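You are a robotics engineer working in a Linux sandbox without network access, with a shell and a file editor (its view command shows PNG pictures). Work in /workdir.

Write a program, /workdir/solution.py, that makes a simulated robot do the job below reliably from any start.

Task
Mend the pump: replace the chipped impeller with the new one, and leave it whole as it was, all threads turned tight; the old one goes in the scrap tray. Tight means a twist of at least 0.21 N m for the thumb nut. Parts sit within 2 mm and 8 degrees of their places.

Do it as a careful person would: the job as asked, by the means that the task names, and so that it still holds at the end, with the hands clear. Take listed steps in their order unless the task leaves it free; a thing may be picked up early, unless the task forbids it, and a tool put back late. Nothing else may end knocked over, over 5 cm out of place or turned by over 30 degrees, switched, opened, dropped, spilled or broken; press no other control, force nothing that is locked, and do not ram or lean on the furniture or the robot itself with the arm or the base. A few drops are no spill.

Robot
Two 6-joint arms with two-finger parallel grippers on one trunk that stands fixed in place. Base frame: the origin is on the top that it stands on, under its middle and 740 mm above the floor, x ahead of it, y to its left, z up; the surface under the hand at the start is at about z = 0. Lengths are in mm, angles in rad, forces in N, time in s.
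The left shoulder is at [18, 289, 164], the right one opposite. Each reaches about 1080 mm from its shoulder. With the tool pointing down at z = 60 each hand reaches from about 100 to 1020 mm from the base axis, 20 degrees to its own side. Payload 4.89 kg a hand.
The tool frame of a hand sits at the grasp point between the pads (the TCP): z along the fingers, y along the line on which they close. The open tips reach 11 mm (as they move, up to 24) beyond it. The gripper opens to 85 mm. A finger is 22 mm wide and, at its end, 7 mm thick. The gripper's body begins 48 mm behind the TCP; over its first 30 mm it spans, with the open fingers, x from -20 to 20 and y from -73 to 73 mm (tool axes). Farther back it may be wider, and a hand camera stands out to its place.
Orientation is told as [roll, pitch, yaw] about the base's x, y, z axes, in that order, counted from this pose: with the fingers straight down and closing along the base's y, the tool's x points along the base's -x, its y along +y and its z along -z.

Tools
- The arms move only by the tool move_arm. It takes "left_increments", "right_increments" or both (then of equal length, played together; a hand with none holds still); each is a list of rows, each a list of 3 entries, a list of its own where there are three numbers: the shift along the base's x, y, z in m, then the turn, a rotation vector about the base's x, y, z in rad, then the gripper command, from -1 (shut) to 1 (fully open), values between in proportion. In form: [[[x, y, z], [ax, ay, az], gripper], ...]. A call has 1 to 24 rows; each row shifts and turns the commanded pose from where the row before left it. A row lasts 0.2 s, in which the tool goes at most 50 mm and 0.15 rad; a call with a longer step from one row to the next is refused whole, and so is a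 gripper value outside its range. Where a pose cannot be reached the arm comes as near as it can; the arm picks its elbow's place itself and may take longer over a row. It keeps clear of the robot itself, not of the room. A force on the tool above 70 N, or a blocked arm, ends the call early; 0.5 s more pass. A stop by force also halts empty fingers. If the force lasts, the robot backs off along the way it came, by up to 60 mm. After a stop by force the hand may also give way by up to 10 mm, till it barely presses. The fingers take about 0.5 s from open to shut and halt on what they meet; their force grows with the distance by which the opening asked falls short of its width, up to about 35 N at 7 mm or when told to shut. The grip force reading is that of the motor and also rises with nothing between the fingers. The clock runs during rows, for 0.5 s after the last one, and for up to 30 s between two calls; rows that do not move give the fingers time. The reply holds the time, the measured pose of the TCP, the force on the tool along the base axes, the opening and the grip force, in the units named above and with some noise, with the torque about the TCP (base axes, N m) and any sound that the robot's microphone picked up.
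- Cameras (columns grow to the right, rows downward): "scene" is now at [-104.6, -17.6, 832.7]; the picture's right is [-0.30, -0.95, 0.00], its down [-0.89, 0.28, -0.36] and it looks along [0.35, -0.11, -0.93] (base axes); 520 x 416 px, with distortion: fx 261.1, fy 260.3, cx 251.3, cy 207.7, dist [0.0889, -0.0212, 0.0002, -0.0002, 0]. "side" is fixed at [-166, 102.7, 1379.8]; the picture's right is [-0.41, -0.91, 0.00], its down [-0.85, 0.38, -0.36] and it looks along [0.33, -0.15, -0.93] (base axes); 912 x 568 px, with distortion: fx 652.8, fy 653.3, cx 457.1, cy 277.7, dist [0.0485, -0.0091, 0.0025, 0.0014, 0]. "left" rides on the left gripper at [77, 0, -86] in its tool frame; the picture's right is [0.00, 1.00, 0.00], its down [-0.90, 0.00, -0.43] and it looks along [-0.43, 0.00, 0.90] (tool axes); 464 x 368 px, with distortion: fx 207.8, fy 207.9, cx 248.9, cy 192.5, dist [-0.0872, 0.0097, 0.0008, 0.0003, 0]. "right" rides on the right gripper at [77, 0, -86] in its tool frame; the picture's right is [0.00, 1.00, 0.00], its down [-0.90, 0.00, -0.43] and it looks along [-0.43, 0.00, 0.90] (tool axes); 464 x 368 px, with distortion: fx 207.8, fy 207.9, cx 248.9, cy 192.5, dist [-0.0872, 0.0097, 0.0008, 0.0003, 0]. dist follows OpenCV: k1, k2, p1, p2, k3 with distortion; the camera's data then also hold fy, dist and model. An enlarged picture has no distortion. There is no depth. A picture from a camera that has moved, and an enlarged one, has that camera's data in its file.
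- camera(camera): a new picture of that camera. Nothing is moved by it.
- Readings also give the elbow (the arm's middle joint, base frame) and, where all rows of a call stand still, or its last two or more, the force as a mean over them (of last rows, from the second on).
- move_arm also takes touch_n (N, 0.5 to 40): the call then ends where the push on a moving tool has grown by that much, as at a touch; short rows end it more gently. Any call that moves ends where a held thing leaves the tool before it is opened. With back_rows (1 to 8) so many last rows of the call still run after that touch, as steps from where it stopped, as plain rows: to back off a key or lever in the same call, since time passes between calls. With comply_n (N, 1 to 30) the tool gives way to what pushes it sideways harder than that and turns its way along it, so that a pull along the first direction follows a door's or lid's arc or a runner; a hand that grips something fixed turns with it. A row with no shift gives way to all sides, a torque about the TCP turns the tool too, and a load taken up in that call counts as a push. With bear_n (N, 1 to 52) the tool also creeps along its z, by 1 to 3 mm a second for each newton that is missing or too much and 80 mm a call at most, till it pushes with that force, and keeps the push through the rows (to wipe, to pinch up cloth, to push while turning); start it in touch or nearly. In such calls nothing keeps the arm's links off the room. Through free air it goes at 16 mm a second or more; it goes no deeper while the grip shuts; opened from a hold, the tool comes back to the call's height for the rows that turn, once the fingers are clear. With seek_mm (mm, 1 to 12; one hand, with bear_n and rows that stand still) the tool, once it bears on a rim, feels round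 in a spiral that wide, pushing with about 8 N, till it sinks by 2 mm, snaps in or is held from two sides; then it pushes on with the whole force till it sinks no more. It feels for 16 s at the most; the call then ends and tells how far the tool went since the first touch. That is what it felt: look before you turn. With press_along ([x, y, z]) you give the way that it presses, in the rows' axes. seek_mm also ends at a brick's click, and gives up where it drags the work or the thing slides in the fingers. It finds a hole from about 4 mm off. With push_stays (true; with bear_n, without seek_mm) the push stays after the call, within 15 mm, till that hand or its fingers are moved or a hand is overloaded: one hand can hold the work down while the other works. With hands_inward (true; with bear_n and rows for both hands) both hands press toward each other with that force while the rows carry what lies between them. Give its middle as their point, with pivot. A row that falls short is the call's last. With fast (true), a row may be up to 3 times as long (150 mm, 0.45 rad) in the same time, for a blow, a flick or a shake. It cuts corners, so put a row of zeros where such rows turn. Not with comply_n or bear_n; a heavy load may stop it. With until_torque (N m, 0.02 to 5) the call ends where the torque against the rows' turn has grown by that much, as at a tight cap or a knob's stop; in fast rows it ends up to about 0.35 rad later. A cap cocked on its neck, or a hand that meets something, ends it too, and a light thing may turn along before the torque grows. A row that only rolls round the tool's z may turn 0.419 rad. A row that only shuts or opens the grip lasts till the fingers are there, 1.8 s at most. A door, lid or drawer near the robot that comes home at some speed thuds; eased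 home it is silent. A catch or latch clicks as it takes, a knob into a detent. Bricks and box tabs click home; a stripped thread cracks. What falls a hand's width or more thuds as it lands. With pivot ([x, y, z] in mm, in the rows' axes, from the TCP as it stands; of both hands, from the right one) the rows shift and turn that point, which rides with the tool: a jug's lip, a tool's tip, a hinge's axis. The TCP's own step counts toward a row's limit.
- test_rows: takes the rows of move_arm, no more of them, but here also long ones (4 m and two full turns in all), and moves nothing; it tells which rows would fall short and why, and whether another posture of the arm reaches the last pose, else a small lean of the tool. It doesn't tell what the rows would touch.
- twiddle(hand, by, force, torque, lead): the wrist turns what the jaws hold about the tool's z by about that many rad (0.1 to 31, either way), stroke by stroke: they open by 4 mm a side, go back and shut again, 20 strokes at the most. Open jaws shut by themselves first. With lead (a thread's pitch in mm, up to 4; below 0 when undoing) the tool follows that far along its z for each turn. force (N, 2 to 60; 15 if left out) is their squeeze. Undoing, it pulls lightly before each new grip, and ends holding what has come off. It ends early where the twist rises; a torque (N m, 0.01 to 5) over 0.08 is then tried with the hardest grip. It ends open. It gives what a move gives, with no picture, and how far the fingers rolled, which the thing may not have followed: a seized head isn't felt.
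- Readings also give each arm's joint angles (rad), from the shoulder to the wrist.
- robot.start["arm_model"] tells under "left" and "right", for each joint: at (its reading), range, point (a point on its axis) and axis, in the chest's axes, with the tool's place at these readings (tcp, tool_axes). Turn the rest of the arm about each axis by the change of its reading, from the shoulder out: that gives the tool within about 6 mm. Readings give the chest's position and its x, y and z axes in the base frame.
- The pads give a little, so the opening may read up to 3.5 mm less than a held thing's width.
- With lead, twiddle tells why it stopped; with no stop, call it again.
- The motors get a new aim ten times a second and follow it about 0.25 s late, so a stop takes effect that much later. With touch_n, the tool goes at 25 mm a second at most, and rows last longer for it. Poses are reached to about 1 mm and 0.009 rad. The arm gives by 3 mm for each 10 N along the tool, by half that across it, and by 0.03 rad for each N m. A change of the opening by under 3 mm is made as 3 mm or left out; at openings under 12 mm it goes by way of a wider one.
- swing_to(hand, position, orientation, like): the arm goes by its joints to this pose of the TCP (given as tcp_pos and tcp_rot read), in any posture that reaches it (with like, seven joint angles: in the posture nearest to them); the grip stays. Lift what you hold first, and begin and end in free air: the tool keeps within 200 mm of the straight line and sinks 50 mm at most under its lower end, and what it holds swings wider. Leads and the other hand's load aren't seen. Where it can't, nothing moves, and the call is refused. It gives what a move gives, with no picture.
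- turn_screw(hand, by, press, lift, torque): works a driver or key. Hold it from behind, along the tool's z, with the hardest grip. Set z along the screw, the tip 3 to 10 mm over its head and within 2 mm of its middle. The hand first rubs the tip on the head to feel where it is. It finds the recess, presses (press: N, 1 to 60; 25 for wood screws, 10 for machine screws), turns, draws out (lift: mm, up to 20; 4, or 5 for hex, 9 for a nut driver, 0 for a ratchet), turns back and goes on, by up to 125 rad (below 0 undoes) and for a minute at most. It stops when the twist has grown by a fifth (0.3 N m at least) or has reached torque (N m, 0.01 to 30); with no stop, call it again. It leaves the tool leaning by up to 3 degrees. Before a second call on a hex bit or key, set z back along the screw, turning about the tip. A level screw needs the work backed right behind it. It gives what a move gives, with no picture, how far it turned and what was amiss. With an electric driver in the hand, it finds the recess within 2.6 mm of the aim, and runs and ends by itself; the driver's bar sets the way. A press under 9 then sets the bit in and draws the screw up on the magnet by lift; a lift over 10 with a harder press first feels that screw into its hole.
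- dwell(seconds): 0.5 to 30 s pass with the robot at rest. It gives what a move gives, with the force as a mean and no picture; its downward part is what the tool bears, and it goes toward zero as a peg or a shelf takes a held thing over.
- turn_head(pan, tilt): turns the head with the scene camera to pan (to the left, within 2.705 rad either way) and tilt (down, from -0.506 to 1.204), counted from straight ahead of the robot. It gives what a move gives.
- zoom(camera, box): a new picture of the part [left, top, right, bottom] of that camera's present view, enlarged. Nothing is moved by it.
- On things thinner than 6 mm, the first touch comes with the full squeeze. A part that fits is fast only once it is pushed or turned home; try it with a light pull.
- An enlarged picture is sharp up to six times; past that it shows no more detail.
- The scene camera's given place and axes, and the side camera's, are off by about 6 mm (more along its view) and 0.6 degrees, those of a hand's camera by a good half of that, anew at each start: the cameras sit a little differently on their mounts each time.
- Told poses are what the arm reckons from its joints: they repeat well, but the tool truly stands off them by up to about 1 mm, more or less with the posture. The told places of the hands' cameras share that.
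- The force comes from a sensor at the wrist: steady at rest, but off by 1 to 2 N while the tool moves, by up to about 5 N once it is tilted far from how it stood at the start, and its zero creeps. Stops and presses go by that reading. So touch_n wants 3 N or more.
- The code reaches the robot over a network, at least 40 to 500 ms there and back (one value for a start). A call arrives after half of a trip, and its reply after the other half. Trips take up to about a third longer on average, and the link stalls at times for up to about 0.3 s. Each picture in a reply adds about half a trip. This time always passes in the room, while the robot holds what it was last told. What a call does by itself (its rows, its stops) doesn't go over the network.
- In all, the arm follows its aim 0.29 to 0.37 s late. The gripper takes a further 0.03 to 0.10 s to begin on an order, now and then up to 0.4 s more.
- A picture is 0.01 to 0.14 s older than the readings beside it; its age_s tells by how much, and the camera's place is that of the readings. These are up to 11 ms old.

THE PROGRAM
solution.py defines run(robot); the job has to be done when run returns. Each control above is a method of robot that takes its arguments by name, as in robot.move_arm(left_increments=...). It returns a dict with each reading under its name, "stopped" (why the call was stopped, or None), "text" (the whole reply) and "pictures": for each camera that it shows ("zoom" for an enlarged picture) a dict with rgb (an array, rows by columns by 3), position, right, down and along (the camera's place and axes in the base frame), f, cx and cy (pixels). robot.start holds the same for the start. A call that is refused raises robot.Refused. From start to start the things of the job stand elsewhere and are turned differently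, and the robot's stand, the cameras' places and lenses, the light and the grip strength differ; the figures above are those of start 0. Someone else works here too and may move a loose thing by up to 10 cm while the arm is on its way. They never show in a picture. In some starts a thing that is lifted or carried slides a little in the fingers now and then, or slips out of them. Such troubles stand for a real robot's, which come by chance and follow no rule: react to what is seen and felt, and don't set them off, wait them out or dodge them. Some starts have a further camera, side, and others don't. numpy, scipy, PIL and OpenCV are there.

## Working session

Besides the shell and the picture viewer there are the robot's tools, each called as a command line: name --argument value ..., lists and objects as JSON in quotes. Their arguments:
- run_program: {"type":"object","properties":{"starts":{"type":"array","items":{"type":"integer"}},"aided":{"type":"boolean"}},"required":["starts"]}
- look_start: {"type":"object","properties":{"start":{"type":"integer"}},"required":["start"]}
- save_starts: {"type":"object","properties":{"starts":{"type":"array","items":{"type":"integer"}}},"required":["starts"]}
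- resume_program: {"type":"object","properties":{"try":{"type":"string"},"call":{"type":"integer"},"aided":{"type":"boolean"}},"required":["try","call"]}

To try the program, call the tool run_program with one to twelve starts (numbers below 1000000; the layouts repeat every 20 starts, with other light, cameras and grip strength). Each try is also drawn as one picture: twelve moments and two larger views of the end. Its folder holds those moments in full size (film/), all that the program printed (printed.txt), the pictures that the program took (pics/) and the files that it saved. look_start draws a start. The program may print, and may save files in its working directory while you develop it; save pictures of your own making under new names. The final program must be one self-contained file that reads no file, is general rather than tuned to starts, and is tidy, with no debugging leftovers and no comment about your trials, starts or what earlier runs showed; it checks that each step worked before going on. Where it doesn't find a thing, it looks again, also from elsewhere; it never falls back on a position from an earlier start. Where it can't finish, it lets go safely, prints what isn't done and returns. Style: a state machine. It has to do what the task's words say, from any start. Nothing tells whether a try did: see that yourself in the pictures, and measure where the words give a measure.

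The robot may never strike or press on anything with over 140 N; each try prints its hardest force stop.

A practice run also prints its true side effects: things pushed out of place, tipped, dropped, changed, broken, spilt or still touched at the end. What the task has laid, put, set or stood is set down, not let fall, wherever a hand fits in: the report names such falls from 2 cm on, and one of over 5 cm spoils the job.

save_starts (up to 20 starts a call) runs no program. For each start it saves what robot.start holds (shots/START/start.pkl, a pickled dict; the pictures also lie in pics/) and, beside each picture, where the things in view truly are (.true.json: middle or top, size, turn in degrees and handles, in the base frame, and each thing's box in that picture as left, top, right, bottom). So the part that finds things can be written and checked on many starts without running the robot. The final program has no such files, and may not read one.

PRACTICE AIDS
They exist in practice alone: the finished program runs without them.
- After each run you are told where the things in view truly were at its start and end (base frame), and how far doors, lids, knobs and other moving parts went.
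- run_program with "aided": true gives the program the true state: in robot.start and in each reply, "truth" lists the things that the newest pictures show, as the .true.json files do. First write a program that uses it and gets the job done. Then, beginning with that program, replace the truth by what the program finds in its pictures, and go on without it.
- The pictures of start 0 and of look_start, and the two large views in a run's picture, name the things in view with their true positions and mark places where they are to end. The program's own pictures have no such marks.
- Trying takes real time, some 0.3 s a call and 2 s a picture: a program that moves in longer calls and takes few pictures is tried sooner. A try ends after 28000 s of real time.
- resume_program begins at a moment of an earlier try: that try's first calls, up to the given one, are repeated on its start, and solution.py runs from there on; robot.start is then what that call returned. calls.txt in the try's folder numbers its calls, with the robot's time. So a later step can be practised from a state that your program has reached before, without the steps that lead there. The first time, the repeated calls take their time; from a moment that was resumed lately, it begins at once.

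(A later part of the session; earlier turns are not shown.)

run_program --starts '[0,1]' --aided true

```text
start 0: the program ran to its end; ended at 556 s after 296 calls; force stops 0; side effects: none; picture: runs/015_start0/film.png
truly, at the start (base frame, mm): new impeller middle [125.0, 156.0, 16.0], turned -28.0 degrees; fluff strainer middle [261.0, 27.0, 91.0], turned -85.0 degrees; pump cover middle [261.0, 27.0, 108.0], turned -85.0 degrees; thumb nut middle [256.0, 80.0, 104.0], turned -85.0 degrees; thumb nut middle [266.0, -27.0, 104.0], turned -85.0 degrees; chipped impeller middle [261.0, 27.0, 80.0], turned -85.0 degrees; pump scrap top [268.0, -287.0, 4.0], turned -120.0 degrees; pump leaflet middle [513.0, 126.0, 133.0], turned -76.0 degrees
truly, at the end (base frame, mm): new impeller middle [125.0, 156.0, 16.0], turned -28.0 degrees; fluff strainer middle [261.0, 27.0, 91.0], turned -85.0 degrees; pump cover middle [280.0, 220.0, 24.0], turned -90.0 degrees; thumb nut middle [160.0, -60.0, 14.0], turned -130.0 degrees; thumb nut middle [140.0, 40.0, 14.0], turned 57.0 degrees; chipped impeller middle [261.0, 27.0, 80.0], turned -85.0 degrees; pump scrap top [268.0, -287.0, 4.0], turned -120.0 degrees; pump leaflet middle [513.0, 126.0, 133.0], turned -76.0 degrees
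@155 t274 LOCATE: cannot find the strainer
@169 t301 LOCATE: cannot find the strainer
@183 t329 LOCATE: cannot find the strainer
@197 t357 LOCATE: cannot find the strainer
@211 t385 LOCATE: cannot find the strainer
@225 t413 LOCATE: cannot find the strainer
@239 t440 LOCATE: cannot find the strainer
@253 t468 LOCATE: cannot find the strainer
@267 t496 LOCATE: cannot find the strainer
@281 t524 LOCATE: cannot find the strainer
@295 t552 LOCATE: cannot find the strainer
Not done: the strainer is still to be put on the bench.
Not done: the chipped impeller is still to be put in the scrap tray.
Not done: the new impeller is still to be put in the pump.
Not done: the strainer is still to be put in the pump.
Not done: the cover is still to be put in the pump.
Not done: the right thumb nut is still to be put in the pump.
Not done: the left thumb nut is still to be put in the pump.

start 1: the program ran to its end; ended at 684 s after 383 calls; force stops 0; side effects: none; picture: runs/015_start1/film.png
truly, at the start (base frame, mm): new impeller middle [174.0, 191.0, 16.0], turned -177.0 degrees; pump cover middle [239.0, 47.0, 108.0], turned -86.0 degrees; thumb nut middle [235.0, 101.0, 104.0], turned -86.0 degrees; thumb nut middle [243.0, -7.0, 104.0], turned -86.0 degrees; chipped impeller middle [239.0, 47.0, 80.0], turned -86.0 degrees; pump scrap top [176.0, -125.0, 4.0], turned -6.0 degrees; pump leaflet middle [540.0, 15.0, 133.0], turned -98.0 degrees
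truly, at the end (base frame, mm): new impeller middle [174.0, 191.0, 16.0], turned -177.0 degrees; pump cover middle [239.0, 47.0, 108.0], turned -86.0 degrees; thumb nut middle [362.0, 128.0, 12.0], turned -143.0 degrees; thumb nut middle [120.0, 100.0, 14.0], turned -171.0 degrees; chipped impeller middle [239.0, 47.0, 80.0], turned -86.0 degrees; pump scrap top [176.0, -125.0, 4.0], turned -6.0 degrees; pump leaflet middle [540.0, 15.0, 133.0], turned -98.0 degrees; scrap tray middle [176.0, -125.0, 14.0], turned -6.0 degrees
@148 t296 LOCATE: cannot find the left thumb nut
@174 t339 LOCATE: cannot find the left thumb nut
@200 t382 LOCATE: cannot find the left thumb nut
@226 t424 LOCATE: cannot find the left thumb nut
@252 t468 LOCATE: cannot find the left thumb nut
@278 t511 LOCATE: cannot find the left thumb nut
@304 t553 LOCATE: cannot find the left thumb nut
@330 t596 LOCATE: cannot find the left thumb nut
@356 t639 LOCATE: cannot find the left thumb nut
@382 t681 LOCATE: cannot find the left thumb nut
Not done: the left thumb nut is still to be put on the bench.
Not done: the cover is still to be put on the bench.
Not done: the strainer is still to be put on the bench.
Not done: the chipped impeller is still to be put in the scrap tray.
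Not done: the new impeller is still to be put in the pump.
Not done: the strainer is still to be put in the pump.
Not done: the cover is still to be put in the pump.
Not done: the right thumb nut is still to be put in the pump.
Not done: the left thumb nut is still to be put in the pump.
```

```bash
cd /workdir; grep -v "^    " runs/015_start0/log.txt | head -36; echo; grep -v "^    " runs/015_start1/log.txt | head -34; grep -n "LIFT right" -B8 -A22 runs/015_start1/log.txt | cut -c1-330 | head -40
```

```text
SURVEY new impeller BENCH att 0
CALIBRATE new impeller BENCH att 0
  SEE 19 new impeller [268.6 24.2 -1.2 y9.6 t0.6] share 0.47 guess [256.9 26.1 0.0 y0.1 t0.0] 5 0.5s 
  SEE 19 new impeller [259.2 27.6 -2.8 y5.6 t0.1] share 0.91 guess [256.9 26.1 0.0 y0.1 t0.0] 5 0.5s 
  CAL [261.5 26.3 0.0 y5.5 t0.0] [-1.06  3.05 -1.56] [-1.33 -2.14  0.53]
LOCATE new impeller BENCH att 0
  SEE 27 new impeller [124.6 156.0 -0.0 y-27.6 t0.0] share 0.99 guess [128.0 144.0 0.0 y-45.0 t0.0] 14 0.2s TRUE err [-0.39 -0.04 -0.5 ] z0.0 y-28.0 t0
LOCATE right thumb nut BENCH att 0
  SEE 30 thumb nut [266.7 -27.5 89.9 y5.5 t0.1] share 0.96 guess [266.7 -27.5 90.0 y5.5 t0.0] 6 0.1s TRUE err [ 0.65 -0.45 -0.14] z90.0 y-85.0 t0
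UNSCREW right thumb nut BENCH att 1
LIFT right thumb nut BENCH att 1
SET_DOWN right thumb nut BENCH att 1
  SEE 67 thumb nut [140.6 39.5 28.3 y-134.7 t0.4] share 0.87 guess [139.8 39.6 29.9 y-134.9 t0.2] 5 0.1s TRUE err [0.47 0.5  1.26] z27.0 y57.0 t0
LOCATE right thumb nut BENCH att 1
  SEE 74 thumb nut [140.1 39.5 0.0 y-134.8 t0.0] share 0.99 guess [140.5 40.0 0.0 y-134.9 t0.0] 1 0.1s TRUE err [ 0.11 -0.5   0.  ] z0.0 y57.0 t0
LOCATE left thumb nut BENCH att 0
  SEE 77 thumb nut [256.3 80.3 90.4 y2.2 t0.1] share 0.96 guess [256.3 80.0 90.0 y5.5 t0.0] 6 0.1s TRUE err [0.26 0.29 0.44] z90.0 y-85.0 t0
UNSCREW left thumb nut BENCH att 1
LIFT left thumb nut BENCH att 1
SET_DOWN left thumb nut BENCH att 1
  SEE 115 thumb nut [160.6 -61.3 30.3 y45.1 t0.4] share 0.93 guess [160.6 -60.5 30.2 y45.2 t0.1] 5 0.1s TRUE err [-0.37 -1.21  0.31] z30.0 y-131.0 t0
LOCATE left thumb nut BENCH att 1
  SEE 122 thumb nut [160.1 -60.0 0.0 y45.2 t0.0] share 0.97 guess [160.0 -60.4 0.0 y45.2 t0.0] 1 0.1s TRUE err [0.13 0.02 0.  ] z0.0 y-130.0 t0
LOCATE cover BENCH att 0
  SEE 125 cover [261.4 26.2 84.3 y5.4 t0.3] share 0.84 guess [261.5 26.3 84.0 y5.5 t0.0] 6 0.2s TRUE err [ 0.53 -0.69  0.25] z84.0 y-85.0 t0
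GRASP cover BENCH att 1
LIFT cover BENCH att 1
SET_DOWN cover BENCH att 1
  SEE 136 cover [280.8 219.7 29.5 y0.1 t0.2] share 0.89 guess [280.8 219.8 29.5 y0.1 t0.2] 15 0.3s TRUE err [-0.25 -0.38  0.48] z29.0 y-90.0 t0
LOCATE cover BENCH att 1
  SEE 142 cover [279.9 219.6 -0.0 y0.2 t0.0] share 0.84 guess [280.3 220.3 0.0 y-89.9 t0.0] 82 1.6s TRUE err [-0.12 -0.4  -0.  ] z0.0 y-90.0 t0
LOCATE strainer BENCH att 0
  SEE 145 strainer [261.6 25.9 82.5 y5.5 t0.7] share 0.46 guess [261.5 26.3 80.0 y5.5 t0.0] 6 0.6s TRUE err [ 0.42 -1.11  2.54] z80.0 y-85.0 t0
!!! TROUBLE cannot find the strainer
RECOVER strainer BENCH att 1
LOCATE strainer BENCH att 1

SURVEY new impeller BENCH att 0
CALIBRATE new impeller BENCH att 0
  SEE 20 new impeller [242.3 52.3 -0.7 y5.8 t1.1] share 0.33 guess [239.6 43.0 0.0 y-0.6 t0.0] 5 0.5s 
  SEE 20 new impeller [237.9 42.8 -2.5 y4.0 t0.3] share 0.87 guess [239.6 43.0 0.0 y-0.6 t0.0] 5 0.5s 
  CAL [239.1 47.3 0.0 y4.1 t0.0] [ 2.85  1.81 -1.43] [-2.41  5.92  1.88]
LOCATE new impeller BENCH att 0
  SEE 28 new impeller [173.7 191.4 0.0 y2.2 t0.0] share 0.85 guess [172.0 184.0 0.0 y-45.0 t0.0] 14 0.3s TRUE err [-0.34  0.4  -0.5 ] z0.0 y-177.0 t0
LOCATE right thumb nut BENCH att 0
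  SEE 31 thumb nut [243.0 -6.5 90.4 y1.4 t0.1] share 0.97 guess [243.0 -6.6 90.0 y4.1 t0.0] 6 0.1s TRUE err [-0.03  0.52  0.41] z90.0 y-86.0 t0
UNSCREW right thumb nut BENCH att 1
LIFT right thumb nut BENCH att 1
SET_DOWN right thumb nut BENCH att 1
  SEE 69 thumb nut [120.3 100.1 29.9 y0.3 t1.0] share 0.89 guess [120.2 99.7 30.3 y0.2 t0.3] 5 0.1s TRUE err [-0.45  0.1  -0.08] z30.0 y-171.0 t0
LOCATE right thumb nut BENCH att 1
  SEE 75 thumb nut [119.6 100.9 0.0 y0.2 t0.0] share 0.97 guess [119.8 100.2 0.0 y0.2 t0.0] 1 0.0s TRUE err [-0.38  0.87  0.  ] z0.0 y-171.0 t0
LOCATE left thumb nut BENCH att 0
  SEE 78 thumb nut [235.2 101.3 88.8 y4.2 t0.1] share 0.99 guess [235.2 101.2 90.0 y4.1 t0.0] 6 0.1s TRUE err [ 0.16  0.36 -1.17] z90.0 y-86.0 t0
UNSCREW left thumb nut BENCH att 1
LIFT left thumb nut BENCH att 1
SET_DOWN left thumb nut BENCH att 1
  SEE 119 thumb nut [359.3 126.8 30.0 y89.6 t21.8] share 0.82 guess [359.8 120.3 29.8 y90.1 t0.2] 5 0.2s TRUE err [-0.68  1.58  2.05] z28.0 y-123.0 t0
LOCATE left thumb nut BENCH att 1
  SEE 126 thumb nut [359.4 127.2 -0.0 y89.9 t0.0] share 0.29 guess [360.4 120.5 0.0 y89.9 t0.0] 1 0.0s TRUE err [-2.59 -0.77  2.  ] z-12.0 y-143.0 t67
  SEE 133 thumb nut [358.2 131.4 0.0 y90.0 t0.0] share 0.42 guess [360.0 136.0 0.0 y89.9 t0.0] 1 0.1s TRUE err [-3.81  3.43  2.  ] z-12.0 y-143.0 t67
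  SEE 138 thumb nut [357.7 132.2 -0.0 y88.4 t0.0] share 0.30 guess [360.0 132.0 0.0 y89.9 t0.0] 1 0.1s TRUE err [-4.31  4.22  2.  ] z-12.0 y-143.0 t67
  SEE 143 thumb nut [358.9 127.4 -0.0 y90.2 t0.0] share 0.27 guess [364.0 132.0 0.0 y89.9 t0.0] 1 0.1s TRUE err [-3.13 -0.64  2.  ] z-12.0 y-143.0 t67
  SEE 148 thumb nut [358.5 127.5 0.0 y89.9 t0.0] share 0.31 guess [364.0 128.0 0.0 y89.9 t0.0] 1 0.1s TRUE err [-3.52 -0.45  2.  ] z-12.0 y-143.0 t67
!!! TROUBLE cannot find the left thumb nut
RECOVER left thumb nut BENCH att 2
LOCATE left thumb nut BENCH att 2
  SEE 152 thumb nut [359.0 127.0 -0.0 y91.0 t0.0] share 0.29 guess [360.4 120.5 0.0 y89.9 t0.0] 1 0.1s TRUE err [-3.04 -1.03  2.  ] z-12.0 y-143.0 t67
  SEE 159 thumb nut [357.8 138.7 0.0 y89.9 t0.0] share 0.37 guess [360.0 140.0 0.0 y89.9 t0.0] 1 0.1s TRUE err [-4.18 10.65  2.  ] z-12.0 y-143.0 t67
  SEE 164 thumb nut [358.8 127.7 -0.0 y90.6 t0.0] share 0.31 guess [364.0 132.0 0.0 y89.9 t0.0] 1 0.1s TRUE err [-3.22 -0.34  2.  ] z-12.0 y-143.0 t67
  SEE 169 thumb nut [359.3 127.7 0.0 y89.9 t0.0] share 0.31 guess [364.0 132.0 0.0 y89.9 t0.0] 1 0.1s TRUE err [-2.65 -0.26  2.  ] z-12.0 y-143.0 t67
61-    56 move t114 14  [243.3, -6.5, 135.2] [0.007, -0.001, -2.581] F [0.4, 0.8, 0.0] Tz -0.05 w 28.1 37.9  
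62-    57 move t115 5 {'touch_n': 4} [243.2, -6.5, 135.1] [0.01, 0.002, -2.58] F [-0.5, -0.7, 1.1] Tz -0.03 w 28.1 38.1 TOUCH 
63-    58 move t116 1  [243.2, -6.5, 135.1] [0.009, 0.0, -2.58] F [-1.2, -0.8, 5.7] Tz -0.01 w 28.1 38.1  
64-    59 move t118 1  [243.2, -6.5, 135.1] [0.009, 0.0, -2.58] F [-0.1, -0.8, 0.7] Tz -0.03 w 36.4 0.1  
65-    60 move t122 14  [242.8, -6.3, 132.8] [0.0, -0.002, -1.993] F [-1.0, -0.3, 0.6] Tz 0.0 w 36.4 0.1  
66-    61 move t123 1  [243.3, -6.4, 132.9] [0.002, -0.004, -1.993] F [2.0, -0.5, 1.3] Tz 0.01 w 27.6 37.7  
67-    62 move t127 14  [243.1, -6.5, 134.1] [0.004, 0.002, -2.574] F [-0.5, -1.0, 0.0] Tz -0.01 w 27.6 37.8  
68-    63 move t129 5 {'touch_n': 4} [243.1, -6.8, 140.2] [0.004, 0.002, -2.574] F [-0.6, -0.2, 0.8] Tz -0.02 w 27.6 38.0  
69:LIFT right thumb nut BENCH att 1
70-    64 move t132 8  [242.9, -6.0, 168.7] [0.004, 0.002, -2.574] F [-1.4, -0.5, 0.6] Tz -0.04 w 27.6 37.8  
71-SET_DOWN right thumb nut BENCH att 1
72-    66 move t133 2  [243.1, -6.0, 195.5] [0.004, 0.002, -2.574] F [-0.5, 0.6, 0.7] Tz -0.03 w 27.6 37.4  
73-    67 move t137 12  [119.7, 100.8, 195.6] [-0.001, 0.002, 0.002] F [-0.8, -0.4, 0.8] Tz 0.0 w 27.6 37.6  
74-    68 move t138 4  [120.0, 99.7, 67.3] [0.0, -0.006, 0.004] F [-0.7, -0.8, 0.4] Tz -0.01 w 27.6 37.6  
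75-    69 zoom
76-  SEE 69 thumb nut [120.3 100.1 29.9 y0.3 t1.0] share 0.89 guess [120.2 99.7 30.3 y0.2 t0.3] 5 0.1s TRUE err [-0.45  0.1  -0.08] z30.0 y-171.0 t0
77-    70 move t140 2  [119.9, 100.6, 62.2] [0.0, -0.006, 0.004] F [-0.2, -0.7, -0.3] Tz -0.01 w 27.6 37.9  
78-    71 move t144 13 {'touch_n': 3} [119.6, 100.2, 37.4] [0.0, -0.006, 0.004] F [-0.2, -0.9, 1.2] Tz 0.01 w 27.6 37.7 TOUCH 
79-    72 move t145 1  [119.5, 100.2, 37.3] [0.0, 0.002, -0.003] F [0.4, -0.7, 0.8] Tz 0.0 w 37.2 0.1  
80-    73 move t147 5  [119.3, 99.7, 195.4] [0.002, 0.002, -0.003] F [-1.0, 0.1, 0.7] Tz -0.02 w 37.2 0.0  
81-LOCATE right thumb nut BENCH att 1
82-    75 zoom
83-  SEE 75 thumb nut [119.6 100.9 0.0 y0.2 t0.0] share 0.97 guess [119.8 100.2 0.0 y0.2 t0.0] 1 0.0s TRUE err [-0.38  0.87  0.  ] z0.0 y-171.0 t0
84-LOCATE left thumb nut BENCH att 0
85-    77 move t150 4  [235.2, 101.5, 195.1] [0.002, 0.002, -0.002] F [-0.7, -0.7, 0.8] Tz -0.02 w 84.8 0.1  
86-    78 zoom
87-  SEE 78 thumb nut [235.2 101.3 88.8 y4.2 t0.1] share 0.99 guess [235.2 101.2 90.0 y4.1 t0.0] 6 0.1s TRUE err [ 0.16  0.36 -1.17] z90.0 y-86.0 t0
88-UNSCREW left thumb nut BENCH att 1
89-    79 move t153 7  [235.2, 101.4, 195.0] [0.0, 0.0, -1.846] F [0.1, -0.2, 0.3] Tz -0.01 w 36.8 0.0  
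90-    80 move t154 3  [235.4, 101.9, 142.0] [0.0, 0.0, -1.846] F [-0.4, 0.3, 1.1] Tz -0.01 w 36.8 0.1  
91-    81 move t156 5 {'touch_n': 4} [235.6, 102.0, 125.9] [0.0, 0.0, -1.846] F [-0.2, 0.3, 1.5] Tz -0.01 w 36.8 0.1  
```

```bash
cd /workdir && ls -la . src runs | head -100 && cat build.sh && wc -l src/*.py && cat src/10_geometry.py src/20_things.py
```

```text
.:
total 116
drwxr-xr-x  9 agent agent  4096 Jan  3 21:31 .
drwxr-xr-x 22 root  root   4096 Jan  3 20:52 ..
drwxr-xr-x  2 agent agent  4096 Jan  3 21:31 __pycache__
-rwxr-xr-x  1 agent agent   181 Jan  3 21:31 build.sh
drwxr-xr-x  4 agent agent  4096 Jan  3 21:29 data
-rw-r--r--  1 agent agent  3220 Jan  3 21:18 dev.py
-rwxr-xr-x  1 agent agent    58 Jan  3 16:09 mk.sh
-rw-r--r--  1 agent agent   596 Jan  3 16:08 mont.py
drwxr-xr-x  2 agent agent  4096 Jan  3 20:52 pics
drwxr-xr-x 26 agent agent  4096 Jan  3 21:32 runs
drwxr-xr-x 22 agent agent  4096 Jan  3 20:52 shots
-rw-r--r--  1 agent agent 54522 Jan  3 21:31 solution.py
drwxr-xr-x  2 agent agent  4096 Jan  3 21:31 src
drwxr-xr-x  3 agent agent  4096 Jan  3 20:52 start0
-rw-r--r--  1 agent agent  4191 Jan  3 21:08 xlib.py

runs:
total 104
drwxr-xr-x 26 agent agent 4096 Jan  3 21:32 .
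drwxr-xr-x  9 agent agent 4096 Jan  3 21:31 ..
drwxr-xr-x  2 agent agent 4096 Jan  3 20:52 002_start0
drwxr-xr-x  2 agent agent 4096 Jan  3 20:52 003_start0
drwxr-xr-x  2 agent agent 4096 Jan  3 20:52 004_start0
drwxr-xr-x  2 agent agent 4096 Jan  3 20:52 005_start0
drwxr-xr-x  2 agent agent 4096 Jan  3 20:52 006_start0
drwxr-xr-x  2 agent agent 4096 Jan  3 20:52 007_start0
drwxr-xr-x  2 agent agent 4096 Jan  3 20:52 008_start0
drwxr-xr-x  4 agent agent 4096 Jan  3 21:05 009_start0
drwxr-xr-x  4 agent agent 4096 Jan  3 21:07 010_start0
drwxr-xr-x  4 agent agent 4096 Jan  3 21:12 011_start0
drwxr-xr-x  4 agent agent 4096 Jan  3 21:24 012_start0
drwxr-xr-x  4 agent agent 4096 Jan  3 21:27 013_start31
drwxr-xr-x  4 agent agent 4096 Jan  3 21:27 013_start37
drwxr-xr-x  4 agent agent 4096 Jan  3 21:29 014_start20
drwxr-xr-x  4 agent agent 4096 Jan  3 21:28 014_start21
drwxr-xr-x  4 agent agent 4096 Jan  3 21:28 014_start22
drwxr-xr-x  4 agent agent 4096 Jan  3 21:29 014_start23
drwxr-xr-x  4 agent agent 4096 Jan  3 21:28 014_start24
drwxr-xr-x  4 agent agent 4096 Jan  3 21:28 014_start25
drwxr-xr-x  4 agent agent 4096 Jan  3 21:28 014_start26
drwxr-xr-x  4 agent agent 4096 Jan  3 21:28 014_start27
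drwxr-xr-x  4 agent agent 4096 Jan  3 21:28 014_start28
drwxr-xr-x  4 agent agent 4096 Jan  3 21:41 015_start0
drwxr-xr-x  4 agent agent 4096 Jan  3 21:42 015_start1

src:
total 80
drwxr-xr-x 2 agent agent  4096 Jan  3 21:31 .
drwxr-xr-x 9 agent agent  4096 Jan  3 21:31 ..
-rw-r--r-- 1 agent agent  6313 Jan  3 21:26 10_geometry.py
-rw-r--r-- 1 agent agent  5454 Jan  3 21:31 20_things.py
-rw-r--r-- 1 agent agent  6919 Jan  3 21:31 30_vision.py
-rw-r--r-- 1 agent agent  4272 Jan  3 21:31 32_finding.py
-rw-r--r-- 1 agent agent  5727 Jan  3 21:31 40_hand.py
-rw-r--r-- 1 agent agent  1192 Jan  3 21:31 50_eye.py
-rw-r--r-- 1 agent agent 21066 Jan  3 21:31 60_job.py
-rw-r--r-- 1 agent agent  3579 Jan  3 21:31 90_dev.py
#!/bin/bash
cd /workdir
if [ "$1" = final ]; then cat src/[1-8]*.py > solution.py; else cat src/[1-9]*.py $1 > solution.py; fi
python -m py_compile solution.py && wc -l solution.py
  180 src/10_geometry.py
  118 src/20_things.py
  150 src/30_vision.py
   87 src/32_finding.py
  130 src/40_hand.py
   24 src/50_eye.py
  438 src/60_job.py
   52 src/90_dev.py
 1179 total
import math
from dataclasses import dataclass
from enum import Enum, auto

import cv2
import numpy as np
from scipy import ndimage
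from scipy.optimize import least_squares
from scipy.spatial.transform import Rotation

# ---------------------------------------------------------------------------
# Frames (4 x 4 matrices, mm) and solids
# ---------------------------------------------------------------------------


def frame(position=(0, 0, 0), turn=(0, 0, 0)):
    pose = np.eye(4)
    pose[:3, :3] = Rotation.from_rotvec(np.array(turn, float)).as_matrix()
    pose[:3, 3] = position
    return pose


def standing(xy, z=0.0, yaw=0.0):
    return frame((xy[0], xy[1], z), (0, 0, yaw))


def raised(pose, by):
    return frame((0, 0, by)) @ pose


def apply(pose, points):
    return np.asarray(points, float) @ pose[:3, :3].T + pose[:3, 3]


def turn_of(pose):
    return Rotation.from_matrix(pose[:3, :3]).as_rotvec()


def yaw_of(pose):
    return math.atan2(-pose[0, 1], pose[1, 1])


def tilt_of(pose):
    return math.acos(np.clip(pose[2, 2], -1, 1))


def wrap(angle, period=2 * math.pi):
    return (angle + period / 2) % period - period / 2


def apart(a, b):
    return math.hypot(a[0] - b[0], a[1] - b[1])


inverse = np.linalg.inv
DOWN = frame(turn=(0, math.pi, 0))


def tool_at(xy, z, yaw):
    """The pose of a tool that points straight down."""
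    return standing(xy, z, yaw) @ DOWN


def slab(start, step, low, high):
    """The span of t over which start + t * step lies between low and high."""
    step = np.where(np.abs(step) < 1e-9, 1e-9, step)
    a, b = (low - start) / step, (high - start) / step
    return np.minimum(a, b), np.maximum(a, b)


def circle(radius, z, at=(0, 0), spacing=2.0):
    """Points on a level circle, and their tangents."""
    a = np.linspace(0, 2 * math.pi, max(24, int(2 * math.pi * radius / spacing)), endpoint=False)
    points = np.c_[at[0] + radius * np.cos(a), at[1] + radius * np.sin(a), np.full(len(a), z)]
    return points, np.c_[-np.sin(a), np.cos(a), np.zeros(len(a))]


def segment(a, b, spacing=2.0):
    """Points on a straight edge, and their tangents."""
    a, b = np.array(a, float), np.array(b, float)
    length = np.linalg.norm(b - a)
    count = int(np.clip(length / spacing, 1, 40))
    share = (np.arange(count)[:, None] + 0.5) / count
    return a + share * (b - a), np.tile((b - a) / length, (count, 1))


class Round:
    """An upright cylinder, with a bore showing in its top if one is given."""

    def __init__(self, radius, low, high, at=(0, 0), bore=0):
        self.radius, self.low, self.high, self.at = radius, low, high, np.array(at, float)
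        self.rims = [circle(radius, low, at), circle(radius, high, at)]
        self.corners = np.vstack([rim[0] for rim in self.rims])
        if bore:
            self.rims.append(circle(bore, high, at, spacing=1.0))

    def edges(self, eye):
        towards = eye[:2] - self.at
        distance = np.linalg.norm(towards)
        if distance < 1.2 * self.radius:
            return self.rims
        middle, half = math.atan2(towards[1], towards[0]), math.acos(self.radius / distance)
        flanks = [self.at + self.radius * np.array([math.cos(a), math.sin(a)])
                  for a in (middle - half, middle + half)]
        return self.rims + [segment((*p, self.low), (*p, self.high)) for p in flanks]

    def buries(self, points):
        inside = np.linalg.norm(points[:, :2] - self.at, axis=1) < self.radius - 0.2
        return inside & (points[:, 2] > self.low - 0.1) & (points[:, 2] < self.high + 0.1)

    def distance(self, points):
        outside = np.linalg.norm(points[:, :2] - self.at, axis=1) - self.radius
        return np.max([outside, self.low - points[:, 2], points[:, 2] - self.high], axis=0)

    def hides(self, points, eye):
        start, step = points[:, :2] - self.at, eye - points
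        a = np.sum(step[:, :2] ** 2, axis=1) + 1e-9
        b = np.sum(start * step[:, :2], axis=1)
        root = b * b - a * (np.sum(start ** 2, axis=1) - (self.radius - 0.1) ** 2)
        half = np.sqrt(np.maximum(root, 0))
        enter, leave = slab(points[:, 2], step[:, 2], self.low + 0.1, self.high - 0.1)
        enter, leave = np.maximum(enter, (-b - half) / a), np.minimum(leave, (-b + half) / a)
        return (root > 0) & (np.maximum(enter, 0) < np.minimum(leave, 1))


class Block:
    """A box along the axes."""

    def __init__(self, xs, ys, zs):
        self.low, self.high = np.sort(np.array([xs, ys, zs], float), axis=1).T
        self.corners = np.array([(x, y, z) for x in xs for y in ys for z in zs], float)
        self.rims = [segment(self.corners[i], self.corners[i | bit])
                     for i in range(8) for bit in (1, 2, 4) if not i & bit]

    def edges(self, eye):
        return self.rims

    def buries(self, points):
        margin = np.array([0.2, 0.2, -0.1])
        return np.all((points > self.low + margin) & (points < self.high - margin), axis=1)

    def distance(self, points):
        return np.maximum(self.low - points, points - self.high).max(axis=1)

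    def hides(self, points, eye):
        enter, leave = slab(points, eye - points, self.low + 0.1, self.high - 0.1)
        return np.maximum(enter.max(axis=1), 0) < np.minimum(leave.min(axis=1), 1)


class Bulk(Block):
    """A rough box that takes up room, but whose edges are not looked for."""

    def edges(self, eye):
        return [(np.zeros((0, 3)), np.zeros((0, 3)))]


def wireframe(solids):
    return np.vstack([points[::2] for solid in solids for points, _ in solid.rims])


def hidden_by(solids, pose, points, eye):
    back = inverse(pose)
    points, eye = apply(back, points), apply(back, eye)
    return np.any([solid.hides(points, eye) for solid in solids], axis=0)


def visible_edges(solids, pose, eye):
    """Points and tangents, in the thing's own frame, of the edges that face an eye."""
    eye, pieces = apply(inverse(pose), eye), []
    for solid in solids:
        edges = np.vstack([np.hstack(edge) for edge in solid.edges(eye)])
        for other in solids:
            if other is not solid:
                edges = edges[~other.buries(edges[:, :3])]
        pieces.append(edges)
    edges = np.vstack(pieces)
    edges = edges[~hidden_by(solids, np.eye(4), edges[:, :3], eye)]
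    return edges[:, :3], edges[:, 3:]


# ---------------------------------------------------------------------------
# The things of the job. Each has its frame in the middle of its foot; the
# pump's studs lie along its y.
# ---------------------------------------------------------------------------

STUDS = (-54, 54)
IMPELLER_SEAT, STRAINER_SEAT, COVER_SEAT, NUT_SEAT, STUD_TOP = 64, 80, 84, 90, 103
TRAY_FLOOR, TRAY_RIM = 4, 28


def nut_solids(y=0, z=0):
    return [Round(6.8, z, z + 16.6, (0, y)), Round(13.85, z + 16.6, z + 25.9, (0, y))]


def cover_solids(z=0):
    ears = [solid for y in STUDS for solid in (Block((-9, 9), (0.6 * y, 0.9 * y), (z, z + 6)),
                                               Round(11, z, z + 6, (0, y), bore=3.5))]
    return ears + [Round(36, z, z + 6), Round(25.9, z + 6, z + 21.5), Round(13.1, z + 21.5, z + 43),
                   Round(14, z + 43, z + 48, bore=10)]


def finger_solids(opening):
    """The gripper in its tool frame; the fingers reach farther as they close."""
    gap, tip = opening / 2, 23 - 12 * (opening / 85) ** 2.4
    return [Block((-20, 20), (-73, 73), (-78, -45))] + [
        solid for side in (-1, 1) for solid in (
            Block((-11, 11), (side * gap, side * (gap + 7.5)), (tip - 38, tip)),
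            Block((-8, 8), (side * (gap + 7.5), side * (gap + 14)), (tip - 38, tip - 4)),
            Block((-18, 18), (side * gap, side * (0.6 * gap + 38)), (-45, tip - 40)))]


IMPELLER_SOLIDS = [Round(22, 0, 3), Round(8, 3, 29.8),
                   Block((-22, 22), (-1.25, 1.25), (3, 14)), Block((-1.25, 1.25), (-22, 22), (3, 14))]
STRAINER_SOLIDS = [Round(30, 0, 3), Round(18, 3, 22, bore=14)]
PUMP_BODY = [Block((-54.8, 54.8), (-79.8, 79.8), (0, 8.5)), Round(36, 56, COVER_SEAT),
             Bulk((-30, 30), (-42, 42), (8.5, 56)), Bulk((-52, -30), (-23, 23), (8.5, 46)),
             Bulk((30, 78), (-23, -3), (58, 78))] + [
    solid for y in STUDS for solid in (Block((-10.7, 10.7), (0.6 * y, 1.185 * y), (76, COVER_SEAT)),
                                       Round(3, COVER_SEAT, STUD_TOP, (0, y)))]
WHOLE_PUMP = PUMP_BODY + cover_solids(COVER_SEAT) + [s for y in STUDS for s in nut_solids(y, NUT_SEAT)]
TRAY_WALLS = [wall for side in (-1, 1) for wall in (Block((60 * side, 66 * side), (-56, 56), (0, TRAY_RIM)),
                                                    Block((-66, 66), (50 * side, 56 * side), (0, TRAY_RIM)))]
LEAFLET_TENT = [Block((-96 + 0.51 * z, 97), (-210, 210), (z, z + 27)) for z in range(0, 265, 27)]
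HAND_CAMERA = [Block((20, 102), (-23, 23), (-110, -62)), Round(48, -200, -78)]
MAST = [Block((-60, 70), (-45, 45), (0, 130)), Round(45, 0, 900)]
ARM_FOOT = [Round(80, 0, 230)]


def patch(xs, ys, z, count=5):
    return np.array([(x, y, z) for x in np.linspace(*xs, count) for y in np.linspace(*ys, count)])


def border(x, y, z):
    points = patch((-x, x), (-y, y), z, 9)
    return points[(np.abs(points[:, 0]) == x) ^ (np.abs(points[:, 1]) == y)]


def leaflet_border(inset):
    """Points round the lower part of the leaflet's leaning face."""
    face = [(inset, y) for y in np.linspace(-200, 200, 15)]
    face += [(up, side * (210 - inset)) for up in range(15, 130, 15) for side in (-1, 1)]
    return np.array([(-96 + 0.454 * up, y, 0.891 * up) for up, y in face])


# What a thing looks like from afar: (colour, weight, points); a negative weight wants another colour.
PUMP_LOOKS = [("red", 0.45, np.vstack([patch((-7, 7), (y - 7, y + 7), 116, 3) for y in STUDS])),
              ("red", -0.15, np.vstack([border(17, 17, 116)[::2] + (0, y, 0) for y in STUDS])),
              ("wood", -0.25, border(48, 72, 8)), ("wood", 0.15, border(64, 88, 8))]
TRAY_LOOKS = [("yellow", 0.3, border(60, 50, TRAY_RIM)), ("yellow", 0.3, patch((-52, 52), (-42, 42), TRAY_RIM)),
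              ("yellow", -0.4, border(71, 61, TRAY_RIM))]
LEAFLET_LOOKS = [("pale", 0.2, leaflet_border(6)), ("wood", -0.2, leaflet_border(20)),
                 ("wood", -0.2, leaflet_border(70)), ("wood", 0.2, leaflet_border(-7)),
                 ("wood", 0.2, leaflet_border(-22))]


@dataclass(eq=False)
class Kind:
    solids: list
    colour: str
    radius: float
    period: float  # the turn after which it looks the same; 0 if it is round
    width: float  # where it is gripped
    grip: float  # the height of the TCP above its foot when it is gripped
    entry: float  # the height above its seat at which it can first meet the pump
    rest: float  # the height above its seat to which it sinks without force

    @property
    def looks(self):
        inner = 0.6 * min(self.radius, 36)
        middle = patch((-inner, inner), (-inner, inner), 15)
        return [(self.colour, 0.4, middle), ("edged", 0.4, middle),
                ("edged", -0.2, border(self.radius + 20, self.radius + 20, 15))]


NUT = Kind(nut_solids(), "red", 14, 0, 27.6, 37, 13, 6)
COVER = Kind(cover_solids(), "pale", 65, math.pi, 27.6, 53, 19, 0)
STRAINER = Kind(STRAINER_SOLIDS, "green", 30, 0, 36, 30, 4, 0)
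NEW_IMPELLER = Kind(IMPELLER_SOLIDS, "pale", 22, math.pi / 2, 16, 41, 13, 12)
OLD_IMPELLER = Kind(IMPELLER_SOLIDS, "wood", 22, math.pi / 2, 16, 41, 13, 12)


class Place(Enum):
    PUMP = "in the pump"
    BENCH = "on the bench"
    TRAY = "in the scrap tray"
    UNKNOWN = "not accounted for"


@dataclass(eq=False)
class Part:
    name: str
    kind: Kind
    seat: np.ndarray  # in the pump's frame
    place: Place = Place.PUMP
    fast: bool = True  # screwed tight or pressed home
    pose: np.ndarray = None
```

```bash
cd /workdir && cat src/30_vision.py src/32_finding.py
```

```text
# ---------------------------------------------------------------------------
# Pictures
# ---------------------------------------------------------------------------


def told_pose(picture):
    pose = frame(picture["position"])
    axes = np.column_stack([picture["right"], picture["down"], picture["along"]])
    pose[:3, :3] = Rotation.from_matrix(axes).as_matrix()
    return pose


class View:
    """A picture without distortion, with its camera's pose and what blocks the view."""

    def __init__(self, picture, correction=np.eye(4), blockers=()):
        self.focal = np.array([picture["f"], picture.get("fy", picture["f"])])
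        self.centre = np.array([picture["cx"], picture["cy"]])
        self.rgb = np.asarray(picture["rgb"], np.uint8)
        if "dist" in picture:
            lens = np.diag([*self.focal, 1.0])
            lens[:2, 2] = self.centre
            self.rgb = cv2.undistort(self.rgb, lens, np.array(picture["dist"], float))
        self.size = np.array(self.rgb.shape[1::-1])
        self.told = told_pose(picture)
        self.pose = self.told @ correction
        self.blockers = list(blockers)
        self.tone = cv2.GaussianBlur(self.rgb.astype(np.float32), (0, 0), 0.9)

    @property
    def eye(self):
        return self.pose[:3, 3]

    def pixels(self, points):
        local = apply(inverse(self.pose), points)
        return self.centre + self.focal * local[..., :2] / np.maximum(local[..., 2:], 1)

    def scale(self, points):
        """Pixels per mm at these points."""
        return self.focal[0] / np.maximum(apply(inverse(self.pose), points)[..., 2], 1)

    def shows(self, pixels, margin=2):
        return np.all((pixels > margin) & (pixels < self.size - 1 - margin), axis=-1)

    def on_level(self, pixels, z):
        """Where the rays through these pixels meet the level z."""
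        flat = (np.asarray(pixels, float) - self.centre) / self.focal
        rays = np.concatenate([flat, np.ones_like(flat[..., :1])], axis=-1) @ self.pose[:3, :3].T
        return self.eye + rays * (z - self.eye[2]) / np.minimum(rays[..., 2:], -1e-3)

    def outline(self, solids, pose):
        """The mask that a thing would cover."""
        mask = np.zeros(self.rgb.shape[:2], np.uint8)
        for solid in solids:
            corners = np.clip(self.pixels(apply(pose, solid.corners)), -4000, 4000)
            cv2.fillConvexPoly(mask, cv2.convexHull(np.int32(corners * 8)), 1, shift=3)
        return mask > 0

    def unseen(self):
        """The pixels that the blockers cover."""
        return np.any([self.outline(*blocker) for blocker in self.blockers], axis=0)

    def edge_field(self):
        """Each pixel's edge as a complex number: its contrast, at twice its angle."""
        rise = np.gradient(self.tone, axis=1) + 1j * np.gradient(self.tone, axis=0)
        doubled = np.sum(rise ** 2, axis=2)
        return doubled / (np.sqrt(np.abs(doubled)) + 1e-6) / (self.tone.max(axis=2) + 25)

    def expected_edges(self, solids, pose):
        """A thing's edge points that should show, with their pixels and the direction across them."""
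        points, tangents = visible_edges(solids, pose, self.eye)
        placed = apply(pose, points)
        pixels = self.pixels(placed)
        along = self.pixels(apply(pose, points + tangents)) - pixels
        length = np.linalg.norm(along, axis=1)
        keep = self.shows(pixels) & (length > 0.25 * self.scale(placed))
        for blocker in self.blockers:
            keep &= ~hidden_by(*blocker, placed, self.eye)
        return points[keep], pixels[keep], along[keep, ::-1] * (1, -1) / length[keep, None]

    def tones(self, pixels):
        where = np.moveaxis(pixels[..., ::-1], -1, 0)
        return np.stack([ndimage.map_coordinates(self.tone[..., c], where, order=1, mode="nearest")
                         for c in range(3)], axis=-1)

    def match(self, solids, pose, reach):
        """Pairs a thing's edges with the picture's edges within reach (mm) of them."""
        points, pixels, across = self.expected_edges(solids, pose)
        scale = self.scale(apply(pose, points))
        span = np.maximum(reach * scale, 2.0)[:, None]
        farthest = math.ceil(span.max(initial=2)) + 1
        steps = np.arange(-farthest, farthest + 0.1, 0.5)
        spots = pixels[:, None] + steps[None, :, None] * across[:, None]
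        aside = across[:, None, ::-1] * (1, -1)
        profile = (self.tones(spots - aside) + self.tones(spots + aside)) / 2
        level = profile.max(axis=2).mean(axis=1, keepdims=True) + 25
        slope = np.linalg.norm(profile[:, 2:] - profile[:, :-2], axis=2) / level
        before, middle, after, steps = slope[:, :-2], slope[:, 1:-1], slope[:, 2:], steps[2:-2]
        peak = (middle >= before) & (middle > after) & (middle > EDGE_CONTRAST)
        merit = peak * middle ** 0.7 * np.exp(-(steps / span) ** 2)
        best = np.arange(len(points)), merit.argmax(axis=1)
        bend = np.minimum(before[best] - 2 * middle[best] + after[best], -1e-9)
        offset = steps[best[1]] + 0.25 * (before[best] - after[best]) / bend
        found = merit[best] > 0
        targets = pixels + offset[:, None] * across
        trust = np.minimum(middle[best] / (5 * EDGE_CONTRAST), 1)
        return Match(points[found], targets[found], across[found], scale[found], trust[found], len(points))


EDGE_CONTRAST = 0.03


@dataclass
class Match:
    points: np.ndarray
    targets: np.ndarray
    across: np.ndarray
    scale: np.ndarray
    trust: np.ndarray
    tried: int

    def misses(self, view, pose):
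        """How far (mm) each edge point lies from its edge in the picture."""
        gap = view.pixels(apply(pose, self.points)) - self.targets
        return np.sum(gap * self.across, axis=1) / self.scale


def fit_edges(sights, spread, reaches=(3, 2, 1.2, 0.7, 0.7)):
    """Finds the values for which the things' edges lie on the pictures' edges.

    sights(values) yields (view, solids, pose); the values begin at zero and are expected within
    about spread. Returns them, and the share of the edges that the pictures confirm.
    """
    spread = np.array(spread, float)
    values = np.zeros(len(spread))

    def misses(values):
        return np.concatenate([m.misses(view, pose) for m, (view, _, pose) in zip(matches, sights(values))])

    for reach in reaches:
        matches = [view.match(solids, pose, reach) for view, solids, pose in sights(values)]
        trust = np.concatenate([m.trust for m in matches])
        for _ in range(2):
            weight = trust / np.sqrt(1 + (3 * misses(values) / reach) ** 2)
            values = least_squares(lambda v: np.r_[weight * misses(v), 0.5 * v / spread], values,
                                   x_scale=spread, method="lm").x
    near = np.maximum(0.5, 1.0 / np.concatenate([m.scale for m in matches]))
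    return values, np.sum(np.abs(misses(values)) < near) / max(sum(m.tried for m in matches), 20)


def colour_masks(view, wood):
    """Which pixels have which colour, judged against the bench so that casts drop out."""
    shade = np.log((view.tone + 10) / (wood + 10))
    red, light, blue = shade[..., 0] - shade[..., 1], shade[..., 1], shade[..., 2] - shade[..., 1]
    masks = {"red": (red > 0.45) & (blue > 0), "yellow": (blue < -0.45) & (red < 0.2),
             "green": (red < -0.55) & (blue < 0.3), "blue": (red < -0.45) & (blue > 0.55)}
    vivid = np.any(list(masks.values()), axis=0)
    masks["pale"] = ~vivid & (blue - red > 0.33) & (light > -0.5)
    masks["wood"] = ~vivid & (blue - red <= 0.33)
    masks["edged"] = ndimage.binary_dilation(np.abs(view.edge_field()) > 2 * EDGE_CONTRAST, iterations=2)
    return masks


def sweep(view, masks, looks, places):
    """How well (up to 1) a thing's looks agree with the picture at each of many (x, y, yaw)."""
    x, y, yaw = (column[:, None] for column in places.T)
    unseen, score = view.unseen(), 0
    for colour, weight, points in looks:
        placed = np.stack(np.broadcast_arrays(x + points[:, 0] * np.cos(yaw) - points[:, 1] * np.sin(yaw),
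                                              y + points[:, 0] * np.sin(yaw) + points[:, 1] * np.cos(yaw),
                                              points[:, 2]), axis=-1)
        score += weight * sample(np.where(unseen, 0, 2.0 * masks[colour] - 1), view.pixels(placed)).mean(axis=1)
    return score


def sample(image, pixels):
    """The image's values at these pixels, zero outside it."""
    columns, rows = np.moveaxis(np.clip(np.int32(pixels + 1.5), 0, np.add(image.shape[::-1], 1)), -1, 0)
    return np.pad(image, 1)[rows, columns]


def grid(*axes):
    return np.stack(np.meshgrid(*axes, indexing="ij"), axis=-1).reshape(-1, len(axes))


BENCH_X, BENCH_Y = (20, 720), (-460, 520)


def find_large(view, masks, looks, most_yaw):
    """The pose on the bench that fits a thing's looks best, or None if none fits."""
    places = grid(np.arange(*BENCH_X, 10), np.arange(*BENCH_Y, 10), np.arange(-most_yaw, most_yaw, most_yaw / 9))
    for step in (3, 1.5, 0):
        score = sweep(view, masks, looks, places)
        best = places[score.argmax()] if step else places[score > score.max() - 0.02].mean(axis=0)
        places = best + grid(*[np.arange(-5, 6)] * 3) * (step, step, step / 100)
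    return standing(best, 0, best[2]) if score.max() > 0.55 else None


def find_small(view, masks, looks):
    """The likeliest spots on the bench for a part."""
    places = grid(np.arange(*BENCH_X, 4), np.arange(*BENCH_Y, 4), [0])
    score, spots = sweep(view, masks, looks, places), []
    while score.max() > 0.3 and len(spots) < 3:
        spots.append(places[score.argmax()])
        score[np.linalg.norm(places - spots[-1], axis=1) < 35] = 0
    return spots


def recognise(view, solids, guesses, spread, search=12):
    """The pose of a thing that is within search mm of one of the guesses, and the share of its
    edges that the picture confirms. The spread is of shifts and turns along and across the view."""
    field = view.edge_field()
    field = ndimage.gaussian_filter(field, 0.6 * view.scale(guesses[0][:3, 3]))
    field /= np.maximum(np.abs(field), EDGE_CONTRAST)
    steps = np.arange(-search, search + 0.1, 1.0)
    shifts, trials = grid(steps, steps, [0]), []
    for guess in guesses:
        _, pixels, across = view.expected_edges(solids, guess)
        middle = apply(guess, (0, 0, 15))
        offsets = view.pixels(middle + shifts) - view.pixels(middle)
        agreement = sample(field, pixels[None] + offsets[:, None]) * (across @ (1, -1j)) ** 2
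        score = agreement.real.sum(axis=1) / (len(pixels) + 20)
        trials.append((score.max(), frame(shifts[score.argmax()]) @ guess))
    trials.sort(key=lambda trial: -trial[0])
    return max((refine(view, solids, pose, spread) for _, pose in trials[:4]), key=lambda fit: fit[1])


def refine(view, solids, guess, spread):
    axes = frame(apply(guess, (0, 0, 15)), (0, 0, math.atan2(view.pose[0, 0], -view.pose[1, 0])))

    def moved(values):
        return axes @ frame(values[:3], values[3:]) @ inverse(axes) @ guess

    values, share = fit_edges(lambda values: [(view, solids, moved(values))], spread, (2, 1.2, 0.7, 0.7))
    return moved(values), share
```

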